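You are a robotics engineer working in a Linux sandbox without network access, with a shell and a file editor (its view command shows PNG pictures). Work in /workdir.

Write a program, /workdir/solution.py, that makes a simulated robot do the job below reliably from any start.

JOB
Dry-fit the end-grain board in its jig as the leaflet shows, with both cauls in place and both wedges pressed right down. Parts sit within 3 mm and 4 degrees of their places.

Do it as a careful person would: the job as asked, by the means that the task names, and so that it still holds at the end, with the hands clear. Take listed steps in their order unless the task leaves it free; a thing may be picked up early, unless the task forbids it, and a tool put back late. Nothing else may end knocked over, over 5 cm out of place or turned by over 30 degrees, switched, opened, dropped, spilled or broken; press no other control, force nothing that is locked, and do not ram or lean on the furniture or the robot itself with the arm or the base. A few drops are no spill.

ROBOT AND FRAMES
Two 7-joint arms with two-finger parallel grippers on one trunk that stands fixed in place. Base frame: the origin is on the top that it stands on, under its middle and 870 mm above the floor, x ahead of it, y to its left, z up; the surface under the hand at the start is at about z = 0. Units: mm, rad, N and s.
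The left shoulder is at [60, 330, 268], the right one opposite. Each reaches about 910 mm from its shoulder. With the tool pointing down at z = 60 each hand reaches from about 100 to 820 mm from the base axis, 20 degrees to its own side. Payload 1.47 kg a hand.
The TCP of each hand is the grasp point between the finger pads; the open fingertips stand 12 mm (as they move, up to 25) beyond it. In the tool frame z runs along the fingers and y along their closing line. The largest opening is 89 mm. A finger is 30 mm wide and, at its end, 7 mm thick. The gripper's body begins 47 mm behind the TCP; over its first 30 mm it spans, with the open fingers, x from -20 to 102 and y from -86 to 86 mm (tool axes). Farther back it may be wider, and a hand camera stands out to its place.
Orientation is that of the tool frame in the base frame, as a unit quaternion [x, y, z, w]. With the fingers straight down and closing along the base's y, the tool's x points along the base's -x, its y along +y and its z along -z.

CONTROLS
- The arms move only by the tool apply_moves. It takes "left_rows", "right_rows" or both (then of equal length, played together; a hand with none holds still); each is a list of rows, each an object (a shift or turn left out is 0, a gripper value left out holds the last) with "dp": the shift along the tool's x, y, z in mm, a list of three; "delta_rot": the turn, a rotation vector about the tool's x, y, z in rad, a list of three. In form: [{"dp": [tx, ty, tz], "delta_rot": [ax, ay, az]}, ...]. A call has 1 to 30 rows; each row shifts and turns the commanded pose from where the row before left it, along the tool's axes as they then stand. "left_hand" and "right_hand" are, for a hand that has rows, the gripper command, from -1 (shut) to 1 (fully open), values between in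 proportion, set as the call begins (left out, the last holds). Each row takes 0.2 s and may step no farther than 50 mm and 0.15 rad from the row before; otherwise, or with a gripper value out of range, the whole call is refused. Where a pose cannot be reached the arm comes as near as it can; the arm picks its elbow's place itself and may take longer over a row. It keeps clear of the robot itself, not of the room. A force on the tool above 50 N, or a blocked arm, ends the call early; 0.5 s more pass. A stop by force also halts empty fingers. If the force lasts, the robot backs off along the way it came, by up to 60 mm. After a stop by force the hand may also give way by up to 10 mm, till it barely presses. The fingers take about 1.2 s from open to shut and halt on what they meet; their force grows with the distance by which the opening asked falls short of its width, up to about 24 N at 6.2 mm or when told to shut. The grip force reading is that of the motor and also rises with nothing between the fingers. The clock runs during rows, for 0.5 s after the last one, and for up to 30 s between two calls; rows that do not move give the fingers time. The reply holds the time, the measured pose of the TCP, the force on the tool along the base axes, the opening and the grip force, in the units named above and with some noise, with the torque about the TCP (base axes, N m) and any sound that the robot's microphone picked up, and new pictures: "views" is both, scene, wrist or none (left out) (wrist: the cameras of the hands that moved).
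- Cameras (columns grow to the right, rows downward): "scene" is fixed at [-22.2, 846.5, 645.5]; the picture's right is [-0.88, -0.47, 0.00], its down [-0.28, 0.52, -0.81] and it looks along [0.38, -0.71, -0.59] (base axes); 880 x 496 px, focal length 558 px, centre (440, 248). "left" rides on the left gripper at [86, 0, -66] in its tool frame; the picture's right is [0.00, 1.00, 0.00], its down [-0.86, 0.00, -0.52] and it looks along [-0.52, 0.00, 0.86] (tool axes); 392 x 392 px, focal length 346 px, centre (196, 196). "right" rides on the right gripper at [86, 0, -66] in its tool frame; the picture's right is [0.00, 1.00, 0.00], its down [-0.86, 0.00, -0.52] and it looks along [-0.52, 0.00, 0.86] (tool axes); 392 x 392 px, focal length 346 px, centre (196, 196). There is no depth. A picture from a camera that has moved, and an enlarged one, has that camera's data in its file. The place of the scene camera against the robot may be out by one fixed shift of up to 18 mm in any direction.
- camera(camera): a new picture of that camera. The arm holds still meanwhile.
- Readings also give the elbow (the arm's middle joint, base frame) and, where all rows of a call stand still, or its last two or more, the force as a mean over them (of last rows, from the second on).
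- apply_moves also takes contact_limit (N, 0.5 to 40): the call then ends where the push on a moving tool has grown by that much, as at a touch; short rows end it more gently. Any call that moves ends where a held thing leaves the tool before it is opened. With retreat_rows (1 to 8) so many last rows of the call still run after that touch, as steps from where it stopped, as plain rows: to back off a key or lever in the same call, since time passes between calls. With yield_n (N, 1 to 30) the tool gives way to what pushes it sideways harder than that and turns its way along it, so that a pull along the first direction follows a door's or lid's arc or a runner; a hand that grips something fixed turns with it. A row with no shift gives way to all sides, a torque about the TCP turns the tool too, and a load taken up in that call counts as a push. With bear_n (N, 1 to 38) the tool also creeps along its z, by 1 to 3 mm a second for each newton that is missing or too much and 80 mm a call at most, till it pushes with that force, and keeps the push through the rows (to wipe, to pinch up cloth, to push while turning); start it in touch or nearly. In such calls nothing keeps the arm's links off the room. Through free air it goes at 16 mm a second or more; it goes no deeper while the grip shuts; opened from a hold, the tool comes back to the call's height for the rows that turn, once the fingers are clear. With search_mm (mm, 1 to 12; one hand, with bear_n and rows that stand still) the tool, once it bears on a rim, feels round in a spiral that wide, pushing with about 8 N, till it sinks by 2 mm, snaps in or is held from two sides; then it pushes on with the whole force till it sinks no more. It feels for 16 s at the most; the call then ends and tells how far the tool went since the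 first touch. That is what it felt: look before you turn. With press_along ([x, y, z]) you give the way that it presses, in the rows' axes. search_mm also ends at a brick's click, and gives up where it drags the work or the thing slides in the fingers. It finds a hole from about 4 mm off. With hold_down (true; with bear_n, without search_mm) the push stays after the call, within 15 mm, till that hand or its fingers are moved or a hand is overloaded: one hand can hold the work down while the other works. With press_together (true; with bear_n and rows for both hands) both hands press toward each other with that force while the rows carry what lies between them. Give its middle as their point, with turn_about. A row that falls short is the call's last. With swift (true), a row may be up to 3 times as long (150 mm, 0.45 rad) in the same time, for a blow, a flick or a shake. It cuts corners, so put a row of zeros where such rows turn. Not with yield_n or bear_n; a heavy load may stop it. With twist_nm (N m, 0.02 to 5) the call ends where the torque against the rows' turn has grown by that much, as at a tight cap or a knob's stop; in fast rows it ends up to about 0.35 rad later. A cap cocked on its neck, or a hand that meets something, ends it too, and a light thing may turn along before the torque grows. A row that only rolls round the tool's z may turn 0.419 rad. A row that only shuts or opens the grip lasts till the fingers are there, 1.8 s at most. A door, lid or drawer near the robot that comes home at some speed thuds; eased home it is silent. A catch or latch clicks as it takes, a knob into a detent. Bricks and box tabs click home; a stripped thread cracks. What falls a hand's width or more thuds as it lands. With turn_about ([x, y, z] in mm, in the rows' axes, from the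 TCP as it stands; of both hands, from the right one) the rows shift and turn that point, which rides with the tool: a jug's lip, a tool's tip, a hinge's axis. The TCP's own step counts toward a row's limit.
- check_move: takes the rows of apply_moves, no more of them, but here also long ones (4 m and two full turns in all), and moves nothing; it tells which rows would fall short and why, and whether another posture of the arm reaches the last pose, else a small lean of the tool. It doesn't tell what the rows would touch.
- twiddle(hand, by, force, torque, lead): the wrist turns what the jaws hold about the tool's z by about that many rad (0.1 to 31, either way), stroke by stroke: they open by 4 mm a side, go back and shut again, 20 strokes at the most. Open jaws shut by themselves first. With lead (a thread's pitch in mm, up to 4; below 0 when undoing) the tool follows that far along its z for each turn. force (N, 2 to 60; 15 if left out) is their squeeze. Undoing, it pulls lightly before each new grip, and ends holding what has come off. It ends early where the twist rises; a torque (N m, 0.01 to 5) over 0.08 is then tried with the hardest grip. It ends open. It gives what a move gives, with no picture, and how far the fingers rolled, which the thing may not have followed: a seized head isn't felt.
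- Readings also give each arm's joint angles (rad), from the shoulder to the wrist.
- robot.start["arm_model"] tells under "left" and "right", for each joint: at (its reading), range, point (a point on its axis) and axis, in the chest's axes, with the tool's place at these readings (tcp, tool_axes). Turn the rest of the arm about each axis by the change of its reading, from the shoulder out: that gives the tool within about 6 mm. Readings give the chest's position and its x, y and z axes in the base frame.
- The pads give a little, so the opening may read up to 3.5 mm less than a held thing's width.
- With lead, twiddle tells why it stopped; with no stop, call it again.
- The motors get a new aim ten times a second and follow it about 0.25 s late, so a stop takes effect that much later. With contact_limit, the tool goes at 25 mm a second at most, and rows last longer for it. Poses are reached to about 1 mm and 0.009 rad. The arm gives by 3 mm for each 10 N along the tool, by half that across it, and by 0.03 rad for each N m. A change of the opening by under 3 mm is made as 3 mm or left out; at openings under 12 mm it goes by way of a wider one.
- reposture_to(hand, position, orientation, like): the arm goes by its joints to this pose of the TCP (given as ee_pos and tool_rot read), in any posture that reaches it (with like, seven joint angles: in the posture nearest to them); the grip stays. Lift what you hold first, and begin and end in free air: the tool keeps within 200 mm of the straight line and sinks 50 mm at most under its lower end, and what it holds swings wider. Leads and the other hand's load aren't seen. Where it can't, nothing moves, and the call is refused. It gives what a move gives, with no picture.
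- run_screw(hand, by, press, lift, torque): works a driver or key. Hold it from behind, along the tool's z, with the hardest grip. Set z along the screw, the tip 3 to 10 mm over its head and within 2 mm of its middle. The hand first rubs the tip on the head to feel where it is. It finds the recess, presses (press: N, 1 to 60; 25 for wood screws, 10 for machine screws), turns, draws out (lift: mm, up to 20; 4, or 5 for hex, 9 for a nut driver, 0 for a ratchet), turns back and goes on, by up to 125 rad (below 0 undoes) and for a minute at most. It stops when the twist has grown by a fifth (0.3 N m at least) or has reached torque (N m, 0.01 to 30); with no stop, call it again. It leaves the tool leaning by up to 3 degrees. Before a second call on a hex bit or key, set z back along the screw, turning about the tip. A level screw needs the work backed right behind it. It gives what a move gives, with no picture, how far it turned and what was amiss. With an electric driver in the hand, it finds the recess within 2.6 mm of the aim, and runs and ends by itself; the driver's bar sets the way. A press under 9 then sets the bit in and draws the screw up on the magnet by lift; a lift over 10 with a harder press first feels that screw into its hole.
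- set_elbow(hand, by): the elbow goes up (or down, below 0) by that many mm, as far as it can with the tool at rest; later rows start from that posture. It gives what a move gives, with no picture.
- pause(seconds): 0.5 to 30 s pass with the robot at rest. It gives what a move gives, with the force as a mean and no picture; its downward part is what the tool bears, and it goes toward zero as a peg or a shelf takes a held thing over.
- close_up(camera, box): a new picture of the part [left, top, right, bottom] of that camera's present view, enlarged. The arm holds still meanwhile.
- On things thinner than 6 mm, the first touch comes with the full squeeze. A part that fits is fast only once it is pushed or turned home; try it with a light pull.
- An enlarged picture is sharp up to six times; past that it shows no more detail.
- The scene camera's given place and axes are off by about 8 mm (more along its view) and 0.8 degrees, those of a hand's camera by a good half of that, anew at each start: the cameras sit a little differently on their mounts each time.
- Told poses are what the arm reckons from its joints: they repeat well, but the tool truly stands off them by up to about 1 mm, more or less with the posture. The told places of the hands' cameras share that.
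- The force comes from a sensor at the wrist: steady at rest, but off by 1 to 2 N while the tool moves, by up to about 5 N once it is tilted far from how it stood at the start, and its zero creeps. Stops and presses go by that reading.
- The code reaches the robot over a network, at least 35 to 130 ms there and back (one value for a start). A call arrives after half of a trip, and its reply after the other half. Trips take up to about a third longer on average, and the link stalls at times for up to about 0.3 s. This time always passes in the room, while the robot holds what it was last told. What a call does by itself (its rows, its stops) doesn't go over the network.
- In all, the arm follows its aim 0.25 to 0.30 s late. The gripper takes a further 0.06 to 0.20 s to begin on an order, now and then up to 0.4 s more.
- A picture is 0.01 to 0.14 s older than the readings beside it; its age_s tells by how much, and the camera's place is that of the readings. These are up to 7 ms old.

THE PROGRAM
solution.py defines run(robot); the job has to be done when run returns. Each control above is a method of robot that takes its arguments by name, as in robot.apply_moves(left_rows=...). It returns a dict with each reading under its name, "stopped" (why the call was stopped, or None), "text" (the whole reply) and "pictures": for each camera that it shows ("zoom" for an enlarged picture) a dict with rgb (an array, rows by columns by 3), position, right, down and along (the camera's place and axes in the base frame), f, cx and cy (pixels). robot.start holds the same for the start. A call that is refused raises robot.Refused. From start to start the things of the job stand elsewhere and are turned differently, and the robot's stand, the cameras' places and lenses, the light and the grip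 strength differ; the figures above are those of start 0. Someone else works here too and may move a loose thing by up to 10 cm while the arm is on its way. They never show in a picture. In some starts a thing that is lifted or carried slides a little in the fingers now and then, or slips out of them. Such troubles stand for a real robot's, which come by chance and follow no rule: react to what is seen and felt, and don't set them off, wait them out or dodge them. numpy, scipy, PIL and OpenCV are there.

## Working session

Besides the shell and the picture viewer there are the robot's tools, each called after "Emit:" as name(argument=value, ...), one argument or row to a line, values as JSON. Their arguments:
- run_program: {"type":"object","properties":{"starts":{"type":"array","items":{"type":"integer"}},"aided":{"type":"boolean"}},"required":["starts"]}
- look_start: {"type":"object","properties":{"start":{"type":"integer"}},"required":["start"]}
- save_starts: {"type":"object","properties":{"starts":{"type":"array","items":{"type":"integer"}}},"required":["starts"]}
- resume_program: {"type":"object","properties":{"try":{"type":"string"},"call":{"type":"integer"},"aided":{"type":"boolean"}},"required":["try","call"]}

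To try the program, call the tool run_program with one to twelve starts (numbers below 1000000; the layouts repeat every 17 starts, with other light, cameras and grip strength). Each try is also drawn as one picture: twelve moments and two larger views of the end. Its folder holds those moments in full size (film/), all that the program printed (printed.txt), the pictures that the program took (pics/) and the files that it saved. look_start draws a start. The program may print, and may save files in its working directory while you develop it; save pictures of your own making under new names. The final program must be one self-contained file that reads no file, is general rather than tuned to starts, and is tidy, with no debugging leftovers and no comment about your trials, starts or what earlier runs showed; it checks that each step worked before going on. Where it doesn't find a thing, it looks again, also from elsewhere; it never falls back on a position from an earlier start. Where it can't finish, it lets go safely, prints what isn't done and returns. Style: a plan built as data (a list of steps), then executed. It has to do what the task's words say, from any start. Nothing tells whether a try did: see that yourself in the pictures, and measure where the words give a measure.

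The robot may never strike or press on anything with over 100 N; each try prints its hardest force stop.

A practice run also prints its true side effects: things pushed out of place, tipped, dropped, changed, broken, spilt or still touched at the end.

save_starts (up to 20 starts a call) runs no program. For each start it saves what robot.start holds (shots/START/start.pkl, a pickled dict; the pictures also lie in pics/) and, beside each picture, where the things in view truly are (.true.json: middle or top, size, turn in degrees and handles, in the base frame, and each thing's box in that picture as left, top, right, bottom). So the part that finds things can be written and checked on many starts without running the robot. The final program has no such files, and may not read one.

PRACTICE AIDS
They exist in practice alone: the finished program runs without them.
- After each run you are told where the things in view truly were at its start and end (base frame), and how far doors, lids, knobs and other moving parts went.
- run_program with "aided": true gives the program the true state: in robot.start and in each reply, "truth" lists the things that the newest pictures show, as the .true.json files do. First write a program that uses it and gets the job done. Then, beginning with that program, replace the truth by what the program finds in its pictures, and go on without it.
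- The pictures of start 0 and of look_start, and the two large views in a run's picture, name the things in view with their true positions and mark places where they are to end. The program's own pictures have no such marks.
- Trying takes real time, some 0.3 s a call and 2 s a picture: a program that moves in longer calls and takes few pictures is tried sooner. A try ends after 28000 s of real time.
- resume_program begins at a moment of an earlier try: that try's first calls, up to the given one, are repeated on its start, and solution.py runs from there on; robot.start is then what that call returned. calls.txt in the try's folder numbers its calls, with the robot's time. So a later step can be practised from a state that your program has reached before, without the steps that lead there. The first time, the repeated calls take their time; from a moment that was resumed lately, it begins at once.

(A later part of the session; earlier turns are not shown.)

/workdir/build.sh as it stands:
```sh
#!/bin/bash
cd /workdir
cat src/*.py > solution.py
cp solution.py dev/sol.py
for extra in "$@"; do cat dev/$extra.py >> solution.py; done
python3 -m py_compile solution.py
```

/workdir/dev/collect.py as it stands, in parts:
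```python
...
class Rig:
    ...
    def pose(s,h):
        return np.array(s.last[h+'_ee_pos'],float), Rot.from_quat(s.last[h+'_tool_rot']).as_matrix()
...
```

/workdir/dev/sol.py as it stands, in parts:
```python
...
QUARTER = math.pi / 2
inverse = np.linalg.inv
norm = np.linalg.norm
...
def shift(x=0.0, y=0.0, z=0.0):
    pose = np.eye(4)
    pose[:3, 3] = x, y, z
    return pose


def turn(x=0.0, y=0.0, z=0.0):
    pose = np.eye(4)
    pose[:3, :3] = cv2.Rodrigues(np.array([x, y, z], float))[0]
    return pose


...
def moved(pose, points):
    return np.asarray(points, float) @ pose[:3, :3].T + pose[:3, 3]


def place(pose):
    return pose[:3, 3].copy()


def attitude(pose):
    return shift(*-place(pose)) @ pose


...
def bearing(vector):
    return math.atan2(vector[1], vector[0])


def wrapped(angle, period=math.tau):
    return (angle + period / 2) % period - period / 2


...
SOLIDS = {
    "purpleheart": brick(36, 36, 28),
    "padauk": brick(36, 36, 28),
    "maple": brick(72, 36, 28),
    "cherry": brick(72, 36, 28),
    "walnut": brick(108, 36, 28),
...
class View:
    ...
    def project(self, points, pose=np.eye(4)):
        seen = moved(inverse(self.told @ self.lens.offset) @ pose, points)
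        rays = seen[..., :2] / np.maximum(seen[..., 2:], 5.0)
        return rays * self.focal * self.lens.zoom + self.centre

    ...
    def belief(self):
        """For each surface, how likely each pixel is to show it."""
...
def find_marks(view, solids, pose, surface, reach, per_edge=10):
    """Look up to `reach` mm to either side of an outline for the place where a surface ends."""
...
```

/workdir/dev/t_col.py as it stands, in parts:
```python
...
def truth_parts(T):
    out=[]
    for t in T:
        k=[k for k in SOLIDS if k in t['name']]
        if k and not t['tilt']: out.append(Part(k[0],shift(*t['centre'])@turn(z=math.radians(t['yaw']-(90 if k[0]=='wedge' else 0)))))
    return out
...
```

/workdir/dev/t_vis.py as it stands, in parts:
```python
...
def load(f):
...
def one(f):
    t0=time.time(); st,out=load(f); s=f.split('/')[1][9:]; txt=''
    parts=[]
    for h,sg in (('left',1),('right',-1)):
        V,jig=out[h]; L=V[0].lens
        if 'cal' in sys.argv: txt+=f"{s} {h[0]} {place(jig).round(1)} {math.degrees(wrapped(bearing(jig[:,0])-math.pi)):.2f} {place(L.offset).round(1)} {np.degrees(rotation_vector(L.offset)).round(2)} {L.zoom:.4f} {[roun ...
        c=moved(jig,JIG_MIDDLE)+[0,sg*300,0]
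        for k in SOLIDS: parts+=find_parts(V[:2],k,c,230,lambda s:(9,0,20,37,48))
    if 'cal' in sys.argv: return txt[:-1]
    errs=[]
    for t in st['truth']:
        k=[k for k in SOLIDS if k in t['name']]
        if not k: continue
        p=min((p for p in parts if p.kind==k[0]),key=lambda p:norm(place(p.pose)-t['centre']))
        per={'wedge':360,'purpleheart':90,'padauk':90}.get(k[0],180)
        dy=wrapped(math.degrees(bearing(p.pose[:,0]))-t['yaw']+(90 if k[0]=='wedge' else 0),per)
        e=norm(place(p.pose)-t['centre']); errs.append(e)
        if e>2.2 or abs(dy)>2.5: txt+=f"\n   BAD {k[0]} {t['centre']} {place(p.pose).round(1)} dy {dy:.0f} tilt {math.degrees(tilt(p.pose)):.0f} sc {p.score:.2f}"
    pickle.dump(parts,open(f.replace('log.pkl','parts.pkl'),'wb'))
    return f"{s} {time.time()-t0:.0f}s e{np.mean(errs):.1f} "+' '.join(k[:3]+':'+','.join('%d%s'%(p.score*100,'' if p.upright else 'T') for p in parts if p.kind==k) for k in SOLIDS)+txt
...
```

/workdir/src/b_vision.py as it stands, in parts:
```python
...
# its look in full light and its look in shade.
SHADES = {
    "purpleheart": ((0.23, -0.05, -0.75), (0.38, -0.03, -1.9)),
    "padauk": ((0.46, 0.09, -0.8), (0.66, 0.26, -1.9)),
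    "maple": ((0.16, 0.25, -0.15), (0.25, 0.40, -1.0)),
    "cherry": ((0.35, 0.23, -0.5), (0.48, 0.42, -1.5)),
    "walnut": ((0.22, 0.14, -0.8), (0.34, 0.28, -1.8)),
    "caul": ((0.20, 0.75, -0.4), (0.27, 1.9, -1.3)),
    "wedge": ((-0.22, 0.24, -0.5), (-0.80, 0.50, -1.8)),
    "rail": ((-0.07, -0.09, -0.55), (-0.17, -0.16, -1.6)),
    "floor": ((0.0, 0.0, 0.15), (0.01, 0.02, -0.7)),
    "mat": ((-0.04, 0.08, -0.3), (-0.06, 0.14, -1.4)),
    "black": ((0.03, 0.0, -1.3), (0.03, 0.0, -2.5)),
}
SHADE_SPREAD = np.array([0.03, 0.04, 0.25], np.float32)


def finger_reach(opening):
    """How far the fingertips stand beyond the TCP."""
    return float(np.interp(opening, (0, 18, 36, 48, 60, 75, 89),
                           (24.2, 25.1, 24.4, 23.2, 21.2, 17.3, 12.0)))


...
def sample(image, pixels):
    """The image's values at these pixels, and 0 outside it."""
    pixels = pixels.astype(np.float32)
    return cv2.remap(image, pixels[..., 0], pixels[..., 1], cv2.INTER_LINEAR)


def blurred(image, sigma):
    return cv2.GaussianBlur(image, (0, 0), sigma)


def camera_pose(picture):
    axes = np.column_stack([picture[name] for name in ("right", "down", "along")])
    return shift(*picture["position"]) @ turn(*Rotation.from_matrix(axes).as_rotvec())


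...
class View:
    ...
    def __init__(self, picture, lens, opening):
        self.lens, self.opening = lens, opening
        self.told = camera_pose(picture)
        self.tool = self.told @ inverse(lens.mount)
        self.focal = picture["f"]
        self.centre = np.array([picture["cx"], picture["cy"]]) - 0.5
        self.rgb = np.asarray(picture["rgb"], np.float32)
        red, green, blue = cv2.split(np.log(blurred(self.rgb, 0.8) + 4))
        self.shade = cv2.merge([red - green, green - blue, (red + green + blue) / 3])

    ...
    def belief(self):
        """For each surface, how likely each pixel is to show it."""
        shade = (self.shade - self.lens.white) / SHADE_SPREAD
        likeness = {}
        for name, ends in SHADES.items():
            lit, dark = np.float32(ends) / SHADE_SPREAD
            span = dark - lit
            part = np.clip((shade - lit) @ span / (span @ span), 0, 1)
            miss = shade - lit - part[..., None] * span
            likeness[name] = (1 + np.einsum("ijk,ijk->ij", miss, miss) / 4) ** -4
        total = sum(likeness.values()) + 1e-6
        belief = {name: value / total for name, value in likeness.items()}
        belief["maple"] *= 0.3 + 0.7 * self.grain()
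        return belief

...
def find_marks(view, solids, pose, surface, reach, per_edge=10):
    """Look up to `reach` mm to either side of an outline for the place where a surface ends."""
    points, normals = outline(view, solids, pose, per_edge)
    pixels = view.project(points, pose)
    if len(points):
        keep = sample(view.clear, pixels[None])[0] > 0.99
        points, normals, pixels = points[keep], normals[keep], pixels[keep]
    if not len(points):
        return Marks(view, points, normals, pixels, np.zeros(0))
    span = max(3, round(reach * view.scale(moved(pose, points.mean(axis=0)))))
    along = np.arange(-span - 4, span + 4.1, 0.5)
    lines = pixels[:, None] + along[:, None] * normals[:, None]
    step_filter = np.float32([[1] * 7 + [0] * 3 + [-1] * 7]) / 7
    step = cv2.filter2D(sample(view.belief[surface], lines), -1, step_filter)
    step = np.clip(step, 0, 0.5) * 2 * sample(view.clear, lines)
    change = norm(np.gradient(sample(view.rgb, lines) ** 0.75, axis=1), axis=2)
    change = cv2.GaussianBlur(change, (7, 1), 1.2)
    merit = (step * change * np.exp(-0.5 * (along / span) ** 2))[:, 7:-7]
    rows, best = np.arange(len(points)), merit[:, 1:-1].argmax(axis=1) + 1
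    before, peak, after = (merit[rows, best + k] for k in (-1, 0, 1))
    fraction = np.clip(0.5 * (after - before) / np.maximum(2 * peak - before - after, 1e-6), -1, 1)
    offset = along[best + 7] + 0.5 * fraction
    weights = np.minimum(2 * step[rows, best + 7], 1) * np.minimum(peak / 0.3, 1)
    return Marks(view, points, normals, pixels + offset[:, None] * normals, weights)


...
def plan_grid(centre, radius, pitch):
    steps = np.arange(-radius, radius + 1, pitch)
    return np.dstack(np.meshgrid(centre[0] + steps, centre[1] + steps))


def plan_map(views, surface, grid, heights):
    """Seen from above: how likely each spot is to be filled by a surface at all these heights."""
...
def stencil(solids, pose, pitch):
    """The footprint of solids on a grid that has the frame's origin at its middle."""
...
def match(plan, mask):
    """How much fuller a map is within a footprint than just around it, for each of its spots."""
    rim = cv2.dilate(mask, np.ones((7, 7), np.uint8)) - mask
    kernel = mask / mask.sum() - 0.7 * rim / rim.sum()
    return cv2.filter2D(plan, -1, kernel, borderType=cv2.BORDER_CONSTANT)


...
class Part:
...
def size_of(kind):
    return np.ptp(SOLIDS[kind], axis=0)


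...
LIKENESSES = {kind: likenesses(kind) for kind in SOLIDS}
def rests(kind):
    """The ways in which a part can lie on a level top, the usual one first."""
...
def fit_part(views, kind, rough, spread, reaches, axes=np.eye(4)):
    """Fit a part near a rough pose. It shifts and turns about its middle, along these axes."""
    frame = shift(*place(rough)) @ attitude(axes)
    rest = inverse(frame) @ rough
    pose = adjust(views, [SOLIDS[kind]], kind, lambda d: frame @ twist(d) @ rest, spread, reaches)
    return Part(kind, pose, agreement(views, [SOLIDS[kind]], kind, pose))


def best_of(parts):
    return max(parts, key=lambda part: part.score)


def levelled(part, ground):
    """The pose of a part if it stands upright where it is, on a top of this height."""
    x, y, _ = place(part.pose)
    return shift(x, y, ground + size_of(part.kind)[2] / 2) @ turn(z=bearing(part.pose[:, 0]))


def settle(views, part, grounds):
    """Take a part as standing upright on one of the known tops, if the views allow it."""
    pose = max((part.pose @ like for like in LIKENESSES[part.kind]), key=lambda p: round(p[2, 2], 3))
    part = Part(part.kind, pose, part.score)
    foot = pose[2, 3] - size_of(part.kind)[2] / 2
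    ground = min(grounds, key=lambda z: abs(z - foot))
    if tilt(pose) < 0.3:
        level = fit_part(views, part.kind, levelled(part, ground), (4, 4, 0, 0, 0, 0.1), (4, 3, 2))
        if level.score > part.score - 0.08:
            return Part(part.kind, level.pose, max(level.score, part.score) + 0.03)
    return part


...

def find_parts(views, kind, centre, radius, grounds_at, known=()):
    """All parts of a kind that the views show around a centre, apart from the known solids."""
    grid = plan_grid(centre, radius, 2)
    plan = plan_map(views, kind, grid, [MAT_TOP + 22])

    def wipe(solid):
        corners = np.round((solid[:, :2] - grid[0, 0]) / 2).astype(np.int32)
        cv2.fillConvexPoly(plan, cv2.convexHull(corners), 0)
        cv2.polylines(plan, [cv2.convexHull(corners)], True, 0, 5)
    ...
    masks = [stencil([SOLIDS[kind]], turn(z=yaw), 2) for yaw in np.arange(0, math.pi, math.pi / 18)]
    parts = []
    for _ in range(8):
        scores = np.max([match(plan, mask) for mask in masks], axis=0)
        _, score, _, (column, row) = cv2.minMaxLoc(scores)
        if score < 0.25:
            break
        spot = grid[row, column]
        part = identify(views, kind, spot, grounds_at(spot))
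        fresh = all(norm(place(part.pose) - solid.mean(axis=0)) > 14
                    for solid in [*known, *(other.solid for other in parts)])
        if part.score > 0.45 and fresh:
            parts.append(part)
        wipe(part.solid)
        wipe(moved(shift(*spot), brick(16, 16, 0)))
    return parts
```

```bash
cd /workdir; export OMP_NUM_THREADS=1 OPENBLAS_NUM_THREADS=1; cat > dev/ed.py <<'E'
def sub(path,old,new):
    s=open(path).read(); assert s.count(old)==1,(s.count(old),old); open(path,'w').write(s.replace(old,new))
def between(path,a,b,new):
    s=open(path).read(); i=s.index(a); j=s.index(b,i+1) if b else len(s); open(path,'w').write(s[:i]+new+s[j:])
E
PYTHONPATH=dev python3 - <<'E'
from ed import *
f='src/b_vision.py'
between(f,'SHADES = {','def finger_reach','''SHADES = {
    "purpleheart": ((0.25, -0.06, -0.7), (0.40, -0.05, -2.2)),
    "padauk": ((0.48, 0.10, -0.7), (0.74, 0.40, -2.3)),
    "maple": ((0.16, 0.25, -0.1), (0.18, 0.36, -1.5)),
    "cherry": ((0.36, 0.26, -0.5), (0.42, 0.47, -2.1)),
    "walnut": ((0.24, 0.16, -0.8), (0.32, 0.37, -2.3)),
    "caul": ((0.21, 0.78, -0.3), (0.23, 0.8, -1.8)),
    "wedge": ((-0.27, 0.26, -0.4), (-0.35, 0.48, -2.0)),
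    "rail": ((-0.07, -0.09, -0.5), (-0.22, -0.22, -1.8)),
    "floor": ((0.0, 0.0, 0.2), (-0.01, -0.01, -0.9)),
    "mat": ((-0.05, 0.08, -0.2), (-0.04, 0.10, -1.5)),
    "black": ((0.03, 0.0, -1.3), (0.03, 0.0, -2.5)),
}
SHADE_LIMITS = np.float32([(-0.35, -1, -4), (1, 0.8, 1)])


''')
between(f,'        shade = (self.shade - self.lens.white)','        total = sum','''        shade = np.clip(self.shade - self.lens.white, *SHADE_LIMITS)
        noise = 0.02 + 0.022 * np.maximum(-shade[..., 2], 0)
        weight = cv2.merge([1 / noise, 0.75 / noise, np.full_like(noise, 4)])
        likeness = {}
        for name, ends in SHADES.items():
            lit, dark = np.float32(ends)
            away, span = (shade - lit) * weight, (dark - lit) * weight
            miss = away - np.clip(inner(away, span) / inner(span, span), 0, 1)[..., None] * span
            likeness[name] = (1 + inner(miss, miss) / 4) ** -4
''')
sub(f,'def camera_pose','''def inner(a, b):
    return np.einsum("...k,...k->...", a, b)


def camera_pose''')
sub(f,'blurred(self.rgb, 0.8)','blurred(self.rgb, 1.0)')
sub(f,'** 0.75, axis=1), axis=2)','** 0.5, axis=1), axis=2)')
sub(f,'peak / 0.3','peak / 0.07')
between(f,'def settle(','def find_parts','''def righted(part):
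    """The same part, with the pose among its likenesses that has its top most nearly up."""
    poses = [part.pose @ like for like in LIKENESSES[part.kind]]
    return Part(part.kind, max(poses, key=lambda pose: round(pose[2, 2], 3)), part.score)


def fit_upright(views, part, ground, reaches):
    """Fit a part as standing upright on a top of this height; a wedge either way round."""
    poses = [levelled(part, ground) @ turn(z=yaw)
             for yaw in ((0, math.pi) if part.kind == "wedge" else (0,))]
    return best_of(fit_part(views, part.kind, pose, (10, 10, 0, 0, 0, 0.25), reaches) for pose in poses)


def rough_pose(views, kind, spot, rest, ground):
    """Where near a spot the footprint of a part that lies in a given way fits best."""
    grid = plan_grid(spot, size_of(kind)[0] / 2 + 40, 2)
    near = (norm(grid - spot[:2], axis=2) < 24).astype(np.uint8)
    height = np.ptp(moved(rest, SOLIDS[kind])[:, 2])
    plan = plan_map(views, kind, grid, (ground + height / 4, ground + height))
    options = []
    for yaw in np.arange(0, math.pi, math.pi / 36):
        scores = match(plan, stencil([SOLIDS[kind]], turn(z=yaw) @ rest, 2))
        _, score, _, (column, row) = cv2.minMaxLoc(scores, near)
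        options.append((score, shift(*grid[row, column], ground + height / 2) @ turn(z=yaw)))
    return max(options, key=lambda option: option[0])[1]


def identify(views, kind, spot, ground):
    """The part that best explains a patch of its colour at a spot, however it may lie there."""
    rough = rough_pose(views, kind, spot, turn(), ground)
    usual = fit_upright(views, Part(kind, rough), ground, (8, 6, 4, 3, 2))
    if usual.score > 0.88:
        return usual
    found = []
    for rest in rests(kind):
        rough = rough_pose(views, kind, spot, rest, ground)
        for yaw, rise in itertools.product(range(4 if kind == "wedge" else 1), (0, 22)):
            found.append(fit_part(views, kind, rough @ shift(z=rise) @ turn(z=yaw * QUARTER) @ rest,
                                  (10, 10, 14, 0.3, 0.3, 0.3), (10, 8, 6, 4, 3, 2)))
    other = righted(best_of(found))
    return usual if usual.score > other.score - 0.1 else other


''')
sub(f,'centre, radius, grounds_at, known','centre, radius, ground_at, known')
sub(f,'grounds_at(spot)','ground_at(spot)')
sub('dev/t_vis.py','lambda s:(9,0,20,37,48)','lambda s:9')
sub('dev/t_vis.py','e>2.2 or abs(dy)>2.5','e>3 or abs(dy)>4')
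E
./build.sh; time python3 dev/t_vis.py
```

```text
0 10s e1.7 pur:91,89,83,90 pad:75 map:91T,76 che:86,90 wal:97,97,91,84,62T,62T cau:90,86 wed:90,93
   BAD maple [279.0, 457.0, 23.0] [275.6 460.9  17. ] dy -2 tilt 17 sc 0.92
15 11s e1.3 pur:95,96,91,93 pad:87 map:86,83 che:88,91 wal:95,96,94,93,59T,63T cau:82,93T wed:87,91T
   BAD caul [425.0, -355.0, 22.0] [ 427.2 -354.8   19. ] dy 1 tilt 12 sc 0.93
   BAD wedge [337.0, -375.0, 19.0] [ 333.8 -375.    17. ] dy 178 tilt 90 sc 0.91
1 10s e2.1 pur:96,88,88,86 pad:88 map:83,84,45 che:94T,95 wal:87,93,88,71,62T,73T cau:86,96T wed:90,92
   BAD cherry [280.0, 190.0, 23.0] [278.5 191.1  15.5] dy -2 tilt 10 sc 0.95
   BAD caul [423.0, -391.0, 22.0] [ 425.6 -393.    18.4] dy -0 tilt 11 sc 0.96
10 10s e1.5 pur:97,90,88,89 pad:83 map:84,82,45T,51T che:83,87 wal:95,97,94,94,68T,58T cau:88,83 wed:86,95
   BAD maple [198.0, 293.0, 23.0] [195.3 296.5  16.7] dy 0 tilt 6 sc 0.83
11 11s e1.1 pur:89,96,89,92 pad:82 map:92T,83,45 che:84,93 wal:96,94,95,95 cau:83,82 wed:94,94
   BAD maple [196.0, 326.0, 23.0] [192.2 326.3  21.3] dy -1 tilt 16 sc 0.92
12 10s e1.2 pur:91,86,83,94 pad:84 map:77,56,45T,48T che:87,84 wal:95,92,90,87,47T,67T cau:89,83 wed:88,92
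   BAD purpleheart [187.0, -339.0, 23.0] [ 184.9 -339.9   18.2] dy -0 tilt 7 sc 0.95
14 10s e2.0 pur:94,93,91T,92 pad:91T map:82,87,45,45T che:97T,91 wal:93,96,89,81,57T,45T cau:91,95T wed:89,90
   BAD cherry [280.0, 154.0, 23.0] [278.  156.6  15. ] dy -1 tilt 12 sc 0.97
   BAD padauk [184.0, 275.0, 23.0] [185.  271.3  26.5] dy 2 tilt 87 sc 0.91
   BAD purpleheart [176.0, -501.0, 23.0] [ 174.4 -502.9   18.6] dy -0 tilt 7 sc 0.91
   BAD caul [425.0, -455.0, 22.0] [ 427.2 -456.3   19.9] dy 1 tilt 11 sc 0.96
3 10s e1.8 pur:92,94,90,88 pad:76 map:91T,83T che:90,86 wal:94,93,83,68,61T,48T cau:83,91T wed:95,92
   BAD maple [310.0, 271.0, 23.0] [309.8 273.5  18. ] dy 3 tilt 9 sc 0.91
   BAD caul [417.0, -392.0, 22.0] [ 420.7 -390.4   19.1] dy 0 tilt 11 sc 0.92
4 11s e1.9 pur:88,96,96,93 pad:84T map:82,80,46 che:94T,87 wal:94,96,91,75,61T cau:86,85 wed:92,94
   BAD cherry [267.0, 284.0, 23.0] [263.6 287.3  15.5] dy -1 tilt 13 sc 0.95
5 10s e0.5 pur:90,95,92,89 pad:80 map:80,83 che:90,95 wal:92,96,97,93,64T cau:85,84 wed:95,91
6 10s e0.9 pur:94,95,88,83 pad:92 map:80,80,45,47 che:86,88 wal:96,94,94,92,45T,63T,55T cau:90,88 wed:92,93
7 11s e1.0 pur:93,93,89,89 pad:87T map:83,81 che:89,89 wal:94,96,86,79,56T,52T cau:86,84 wed:88,93
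   BAD padauk [194.0, 429.0, 23.0] [191.7 431.2  19.4] dy 2 tilt 17 sc 0.88
   BAD wedge [290.0, -245.0, 32.0] [ 290.5 -244.4   32. ] dy 180 tilt 0 sc 0.89
8 10s e1.3 pur:88,93,93,90 pad:76 map:84,78,55T,45T che:88,93 wal:96,93,90,82,66T cau:88,85 wed:95,94
9 10s e0.9 pur:92,92,93,94 pad:86 map:89,72 che:91,93 wal:97,95,92,87,55T,57T,60T cau:86,82 wed:88,97
real	1m13.984s
user	2m23.951s
sys	0m0.697s
```

```bash
cd /workdir; export OMP_NUM_THREADS=1 OPENBLAS_NUM_THREADS=1; cat > dev/draw.py <<'E'
from sol import *
def tile(v,kind,pose,size=330,reach=3,belief=False,solids=None,fill=1.5):
    solids=solids or [SOLIDS[kind]]
    q=v.project(np.concatenate(solids),pose).clip(0,392); c=(q.min(0)+q.max(0))/2; S=size/(np.ptp(q,axis=0).max()*fill+1)
    M=np.array([[S,0,size/2-S*c[0]],[0,S,size/2-S*c[1]]])
    src=(255*(v.rgb[...,::-1]/255)**.7).astype(np.uint8) if not belief else cv2.cvtColor((v.belief[kind]*255).astype(np.uint8),cv2.COLOR_GRAY2BGR)
    im=cv2.warpAffine(src,M,(size,size),flags=cv2.INTER_CUBIC)
    T=lambda p:((p-c)*S+size/2)
    for s in solids: cv2.polylines(im,[cv2.convexHull((T(v.project(s,pose))*16).astype(np.int32))],True,(255,255,0),1,cv2.LINE_AA,4)
    m=find_marks(v,solids,pose,kind,reach)
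    for p,w in zip(m.pixels,m.weights): cv2.circle(im,tuple(T(p).round().astype(int)),2,(0,int(255*w),int(255*(1-w))),-1)
    return im
E
cat > dev/t1.py <<'E'
from t_col import *
from draw import tile
rows=[]
for f,h,k,c in (('008_start14','left','cherry',(280,154)),('007_start0','left','maple',(279,457)),('008_start14','right','caul',(425,-455))):
    st,out=load(f'runs/{f}/log.pkl'); p=min(truth_parts(st['truth']),key=lambda p:norm(place(p.pose)[:2]-c))
    V=out[h][0]
    rows.append(np.hstack([tile(v,k,p.pose,belief=b,fill=1.3) for v in V[:2] for b in (0,1)]))
cv2.imwrite('pics/m.jpg',np.vstack(rows))
E
python3 dev/t1.py
```

```text
(no output)
```

View /workdir/pics/m.jpg

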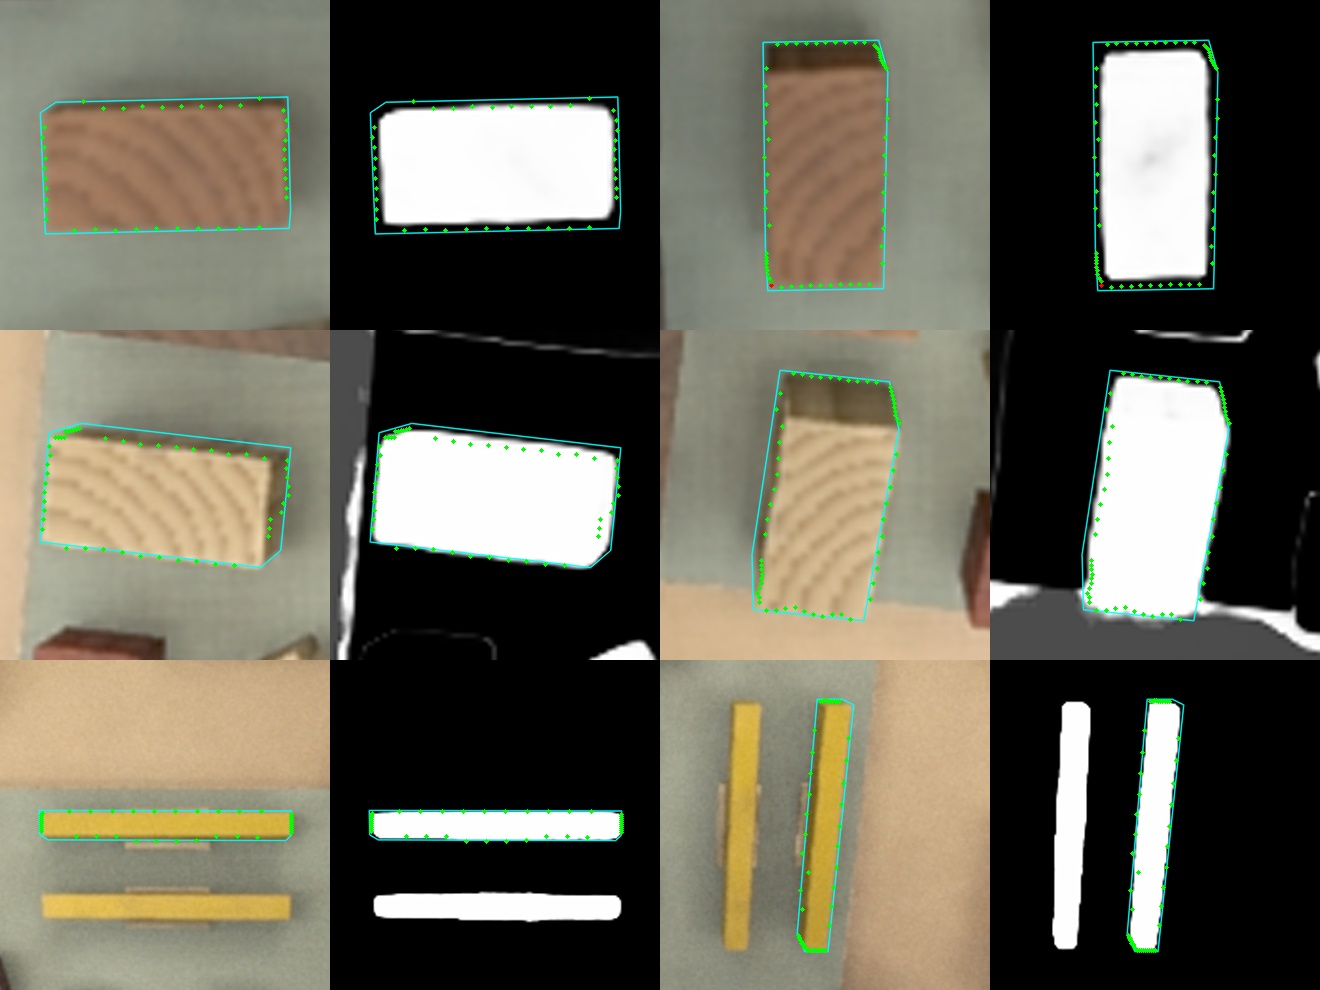

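```bash
cd /workdir; export OMP_NUM_THREADS=1 OPENBLAS_NUM_THREADS=1; PYTHONPATH=dev python3 - <<'E'
from ed import *
f='src/b_vision.py'
sub(f,'''    change = norm(np.gradient(sample(view.rgb, lines) ** 0.5, axis=1), axis=2)
    change = cv2.GaussianBlur(change, (7, 1), 1.2)
''','''    change = norm(np.gradient(sample(view.shade, lines), axis=1) * (1, 0.8, 0.2), axis=2)
    change = cv2.GaussianBlur(change, (5, 1), 1.0)
''')
sub(f,'peak / 0.07','peak / 0.004')
sub(f,'''        self.rgb = np.asarray(picture["rgb"], np.float32)
        red, green, blue = cv2.split(np.log(blurred(self.rgb, 1.0) + 4))''','''        self.rgb = np.asarray(picture["rgb"], np.float32)
        red, green, blue = cv2.split(blurred(np.log(self.rgb + 4), 0.9))''')
E
cat > dev/t_close.py <<'E'
from t_col import *
from multiprocessing import Pool
def one(f):
    st,out=load(f); parts=truth_parts(st['truth']); R=[]; rng=np.random.default_rng(1)
    for h in out:
        for v in out[h][0][7:]:
            tgt=moved(v.tool,[0,0,80]); p=min(parts,key=lambda p:norm(place(p.pose)-tgt))
            if norm(place(p.pose)-tgt)>20: continue
            rough=Part(p.kind,p.pose@shift(*rng.normal(0,3,2))@turn(z=rng.normal(0,.05)))
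            q=fit_upright([v],rough,9,(10,7,5,3,2))
            side=fit_part([v],p.kind,shift(z=(size_of(p.kind)[1]-size_of(p.kind)[2])/2)@q.pose@turn(x=QUARTER) if p.kind!='wedge' else q.pose@turn(z=math.pi),(10,10,0,0,0,.25),(10,7,5,3,2))
            d=inverse(attitude(v.tool))[:3,:3]@(place(q.pose)-place(p.pose))
            R.append((p.kind,f.split('/')[1][9:],h,d[0],d[1],math.degrees(wrapped(bearing(q.pose[:,0])-bearing(p.pose[:,0]))),q.score,side.score))
    return R
if __name__=='__main__':
    with Pool(2) as P: R=sum(P.map(one,sorted(glob.glob('runs/00[78]_*/log.pkl'))),[])
    for k in SOLIDS:
        X=np.array([r[3:] for r in R if r[0]==k and r[6]>.4]); print('%12s'%k,len(X),X.mean(0).round(2),X.std(0).round(2),X[:,3].min().round(2),(X[:,3]-X[:,4]).min().round(2))
    for r in R:
        if r[6]<.75 or max(map(abs,r[3:5]))>2: print(r[:3],np.round(r[3:],2))
E
./build.sh; python3 dev/t_close.py; python3 dev/t_vis.py
```

```text
 purpleheart 27 [-0.21 -0.08 -0.5   0.81  0.44] [0.55 0.65 1.58 0.04 0.03] 0.7 0.27
      padauk 14 [-0.38 -0.05  0.57  0.79  0.5 ] [0.71 0.41 2.55 0.08 0.07] 0.61 0.19
       maple 14 [-0.06 -0.19  0.2   0.89  0.4 ] [0.3  0.56 0.31 0.06 0.08] 0.72 0.36
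      cherry 26 [-0.55 -0.25  0.12  0.82  0.44] [0.67 0.69 0.69 0.09 0.07] 0.56 0.09
      walnut 14 [-0.36  0.31  0.09  0.8   0.45] [0.87 0.78 0.46 0.07 0.04] 0.6 0.23
        caul 14 [ 2.11 -0.11  0.02  0.93  0.35] [1.07 0.58 0.22 0.04 0.01] 0.82 0.46
       wedge 14 [ 0.14 -0.12 -0.49  0.8   0.64] [0.67 0.67 0.57 0.05 0.03] 0.66 0.08
('purpleheart', '15', 'left') [ -0.53 -11.32  -5.12   0.06   0.29]
('caul', '1', 'right') [ 2.49 -0.1  -0.17  0.94  0.37]
('cherry', '10', 'left') [-1.65 -0.5   0.06  0.73  0.29]
('caul', '10', 'right') [ 3.06 -0.06  0.    0.94  0.36]
('purpleheart', '12', 'left') [-0.3  -0.1   0.67  0.74  0.38]
('maple', '12', 'left') [ 0.54 -0.13  0.09  0.72  0.23]
('walnut', '14', 'left') [-0.14  0.53 -0.77  0.69  0.43]
('caul', '14', 'right') [ 2.95  0.45 -0.    0.97  0.34]
('purpleheart', '3', 'right') [ 0.95 -1.29 -2.84  0.7   0.44]
('cherry', '3', 'right') [ 0.92 -2.01  1.91  0.79  0.46]
('walnut', '4', 'left') [1.85 1.16 1.01 0.6  0.37]
('padauk', '4', 'left') [-1.98  0.61  0.    0.65  0.46]
('cherry', '4', 'right') [0.88 0.52 0.38 0.56 0.47]
('caul', '4', 'right') [ 3.26 -0.6   0.02  0.96  0.34]
('caul', '5', 'right') [2.44 0.23 0.12 0.95 0.35]
('wedge', '5', 'right') [-1.21 -0.5  -0.06  0.66  0.58]
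('caul', '6', 'right') [ 3.1  -0.36  0.03  0.95  0.36]
('cherry', '7', 'left') [-0.83  0.8   0.09  0.7   0.46]
('cherry', '7', 'right') [-1.98 -1.02 -0.21  0.57  0.39]
('caul', '7', 'right') [ 2.75 -0.13  0.07  0.96  0.34]
('padauk', '8', 'left') [-0.42  0.43 -3.05  0.61  0.37]
('caul', '9', 'right') [ 3.03 -0.52 -0.18  0.97  0.35]
0 11s e2.0 pur:89,87,90T,89 pad:88T map:93,84 che:91,89 wal:96,95,89,80,59T,53T cau:94,95T wed:93,93T
   BAD walnut [428.0, 468.0, 23.0] [425.7 470.1  23. ] dy -2 tilt 0 sc 0.81
   BAD wedge [317.0, -341.0, 32.0] [ 319.  -344.6   30.1] dy -1 tilt 9 sc 0.94
15 10s e1.2 pur:97,96,92,93 pad:95 map:93,94,46T che:98,93 wal:98,95,97,93,58T,52T cau:92,84 wed:94,96T
   BAD wedge [337.0, -375.0, 19.0] [ 335.3 -376.    13.6] dy -1 tilt 85 sc 0.96
1 10s e1.9 pur:96,88,98T,98T pad:93 map:93,92 che:96,95 wal:88,95,85,65,58T,52T cau:94,86 wed:94,94
   BAD purpleheart [179.0, -266.0, 23.0] [ 178.  -266.1   19.1] dy 0 tilt 8 sc 0.98
   BAD purpleheart [211.0, -468.0, 23.0] [ 209.9 -470.1   20.1] dy -1 tilt 10 sc 0.98
10 10s e1.3 pur:96,90,85,93T pad:85 map:92,84,51T che:94,93 wal:97,94,94,94,70T,57T cau:93,87 wed:91,91
   BAD purpleheart [200.0, -443.0, 23.0] [ 198.6 -444.    20.5] dy 2 tilt 9 sc 0.93
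11 11s e0.9 pur:97,89,90,92 pad:84 map:95,91 che:97,95 wal:98,93,95,96 cau:92,90 wed:95,95
12 11s e1.5 pur:89,94T,91,95T pad:85 map:82,54 che:93,92 wal:93,95,90,86,67T cau:91,97T wed:94,92
   BAD purpleheart [187.0, -339.0, 23.0] [ 184.7 -340.8   17.3] dy -1 tilt 10 sc 0.95
14 11s e1.6 pur:93T,90,91T,89 pad:92T map:90,87,45 che:90,93 wal:88,94,86,72,59T cau:95T,93 wed:89,86
   BAD purpleheart [184.0, 29.0, 23.0] [182.4  29.4  19.3] dy 0 tilt 8 sc 0.93
   BAD padauk [184.0, 275.0, 23.0] [182.7 276.8  19.1] dy -7 tilt 89 sc 0.92
   BAD purpleheart [176.0, -501.0, 23.0] [ 173.7 -503.2   17. ] dy -1 tilt 11 sc 0.91
3 11s e1.7 pur:90,95T,98T,96 pad:87T map:95,77 che:92,93 wal:93,89,78,71T,58T cau:93,86 wed:96,93
   BAD purpleheart [185.0, 105.0, 23.0] [184.3 104.7  19.5] dy 1 tilt 8 sc 0.95
   BAD walnut [442.0, 341.0, 23.0] [443.4 342.8  19.3] dy 3 tilt 8 sc 0.71
   BAD padauk [210.0, 247.0, 23.0] [209.8 247.5  19.9] dy -3 tilt 9 sc 0.87
4 11s e1.7 pur:95,91T,98,95 pad:88T map:90,75 che:90,90 wal:92,96,86,70,52T,49T cau:94,89 wed:96,96
   BAD purpleheart [180.0, 185.0, 23.0] [178.4 184.   19.5] dy 1 tilt 9 sc 0.92
   BAD padauk [195.0, 388.0, 23.0] [192.5 387.4  20.8] dy 1 tilt 12 sc 0.88
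5 11s e0.7 pur:92,86,94,85 pad:80 map:89,93 che:95,95 wal:92,96,96,91,62T cau:94,87 wed:92,94
6 12s e1.3 pur:97,96,90T,96T pad:96 map:89,77,47 che:96,92 wal:98,96,95,92,60T cau:95,86 wed:91,84
   BAD purpleheart [241.0, -234.0, 23.0] [ 240.1 -234.6   20. ] dy -0 tilt 8 sc 0.90
   BAD purpleheart [231.0, -453.0, 23.0] [ 230.7 -455.1   19.8] dy 0 tilt 13 sc 0.97
7 11s e1.1 pur:92T,90,86,90 pad:88T map:91,92 che:90,91 wal:90,94,87,71,58T cau:93,84 wed:93,93
   BAD padauk [194.0, 429.0, 23.0] [190.7 431.5  18.5] dy 2 tilt 19 sc 0.89
8 10s e1.3 pur:86,94,91,90 pad:89T map:94,79,45 che:95,96 wal:96,93,91,80,69T cau:92,88 wed:96,94
9 10s e0.8 pur:98,92,95,93 pad:88 map:95,84,45 che:96,94 wal:98,95,94,84,60T,51T cau:93,89 wed:95,92
```

```bash
cd /workdir && ls && cat build.sh && cat src/a_geometry.py
```

```text
__pycache__
build.sh
dev
lsall.py
pics
runs
shots
solution.py
src
start0
#!/bin/bash
cd /workdir
cat src/*.py > solution.py
cp solution.py dev/sol.py
for extra in "$@"; do cat dev/$extra.py >> solution.py; done
python3 -m py_compile solution.py
"""Dry-fit the end-grain board in its jig: thirteen blocks, two cauls, two wedges.

Everything is found with the hand cameras, which are first calibrated on the jig.
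Lengths are in mm, angles in rad, and poses are 4 x 4 matrices.
"""
import itertools
import math
from dataclasses import dataclass
from functools import cached_property

import cv2
import numpy as np
from scipy.spatial.transform import Rotation

QUARTER = math.pi / 2
inverse = np.linalg.inv
norm = np.linalg.norm


# ---------------------------------------------------------------- geometry

def shift(x=0.0, y=0.0, z=0.0):
    pose = np.eye(4)
    pose[:3, 3] = x, y, z
    return pose


def turn(x=0.0, y=0.0, z=0.0):
    pose = np.eye(4)
    pose[:3, :3] = cv2.Rodrigues(np.array([x, y, z], float))[0]
    return pose


def twist(six):
    return shift(*six[:3]) @ turn(*six[3:6])


def moved(pose, points):
    return np.asarray(points, float) @ pose[:3, :3].T + pose[:3, 3]


def place(pose):
    return pose[:3, 3].copy()


def attitude(pose):
    return shift(*-place(pose)) @ pose


def rotation_vector(pose):
    return Rotation.from_matrix(pose[:3, :3]).as_rotvec()


def bearing(vector):
    return math.atan2(vector[1], vector[0])


def wrapped(angle, period=math.tau):
    return (angle + period / 2) % period - period / 2


def tilt(pose):
    return math.acos(np.clip(pose[2, 2], -1, 1))


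def box(xs, ys, zs):
    """A solid: its eight corners, with x changing slowest and z fastest."""
    return np.array(list(itertools.product(xs, ys, zs)), float)


def brick(length, width, height):
    return box((-0.5, 0.5), (-0.5, 0.5), (-0.5, 0.5)) * (length, width, height)


def tapered(foot, top):
    """The solid with the foot of one box and the top of another."""
    solid = foot.copy()
    solid[1::2] = top[1::2]
    return solid


# ---------------------------------------------------------------- the kit

CELL = 36.0
BOARD = 5 * CELL
BLOCK_HEIGHT = 28.0
MAT_TOP = 9.0
JIG_FLOOR = 20.0

# A part's x runs along its length. The wedge's upright face looks toward -y.
SOLIDS = {
    "purpleheart": brick(36, 36, 28),
    "padauk": brick(36, 36, 28),
    "maple": brick(72, 36, 28),
    "cherry": brick(72, 36, 28),
    "walnut": brick(108, 36, 28),
    "caul": brick(168, 16, 26),
    "wedge": tapered(box((-27, 27), (-10, 4.8), (-23, 23)), brick(54, 20, 46)),
}

# The jig's frame has its origin on the floor in the corner of the two fences.
# Its x runs down the leaflet's view from above, and its y to the right in that view.
JIG_HALF = [
    tapered(box((-20, 0), (-20, 210), (0, 14)), box((-18.8, -1.2), (-18.8, 208.8), (0, 14))),
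    tapered(box((210.6, 235), (52, 128), (0, 24)), box((214, 234), (53, 127), (0, 24))),
    tapered(box((204, 214), (52, 60.5), (0, 20)), box((205, 214), (53, 59.5), (0, 20))),
    tapered(box((204, 214), (119.5, 128), (0, 20)), box((205, 214), (120.5, 127), (0, 20))),
]
JIG_RAILS = JIG_HALF + [solid[:, [1, 0, 2]] for solid in JIG_HALF]
JIG_PLATE = box((-20, 235), (-20, 235), (-JIG_FLOOR, 0))
JIG_MIDDLE = (107.5, 107.5, 0.0)
```

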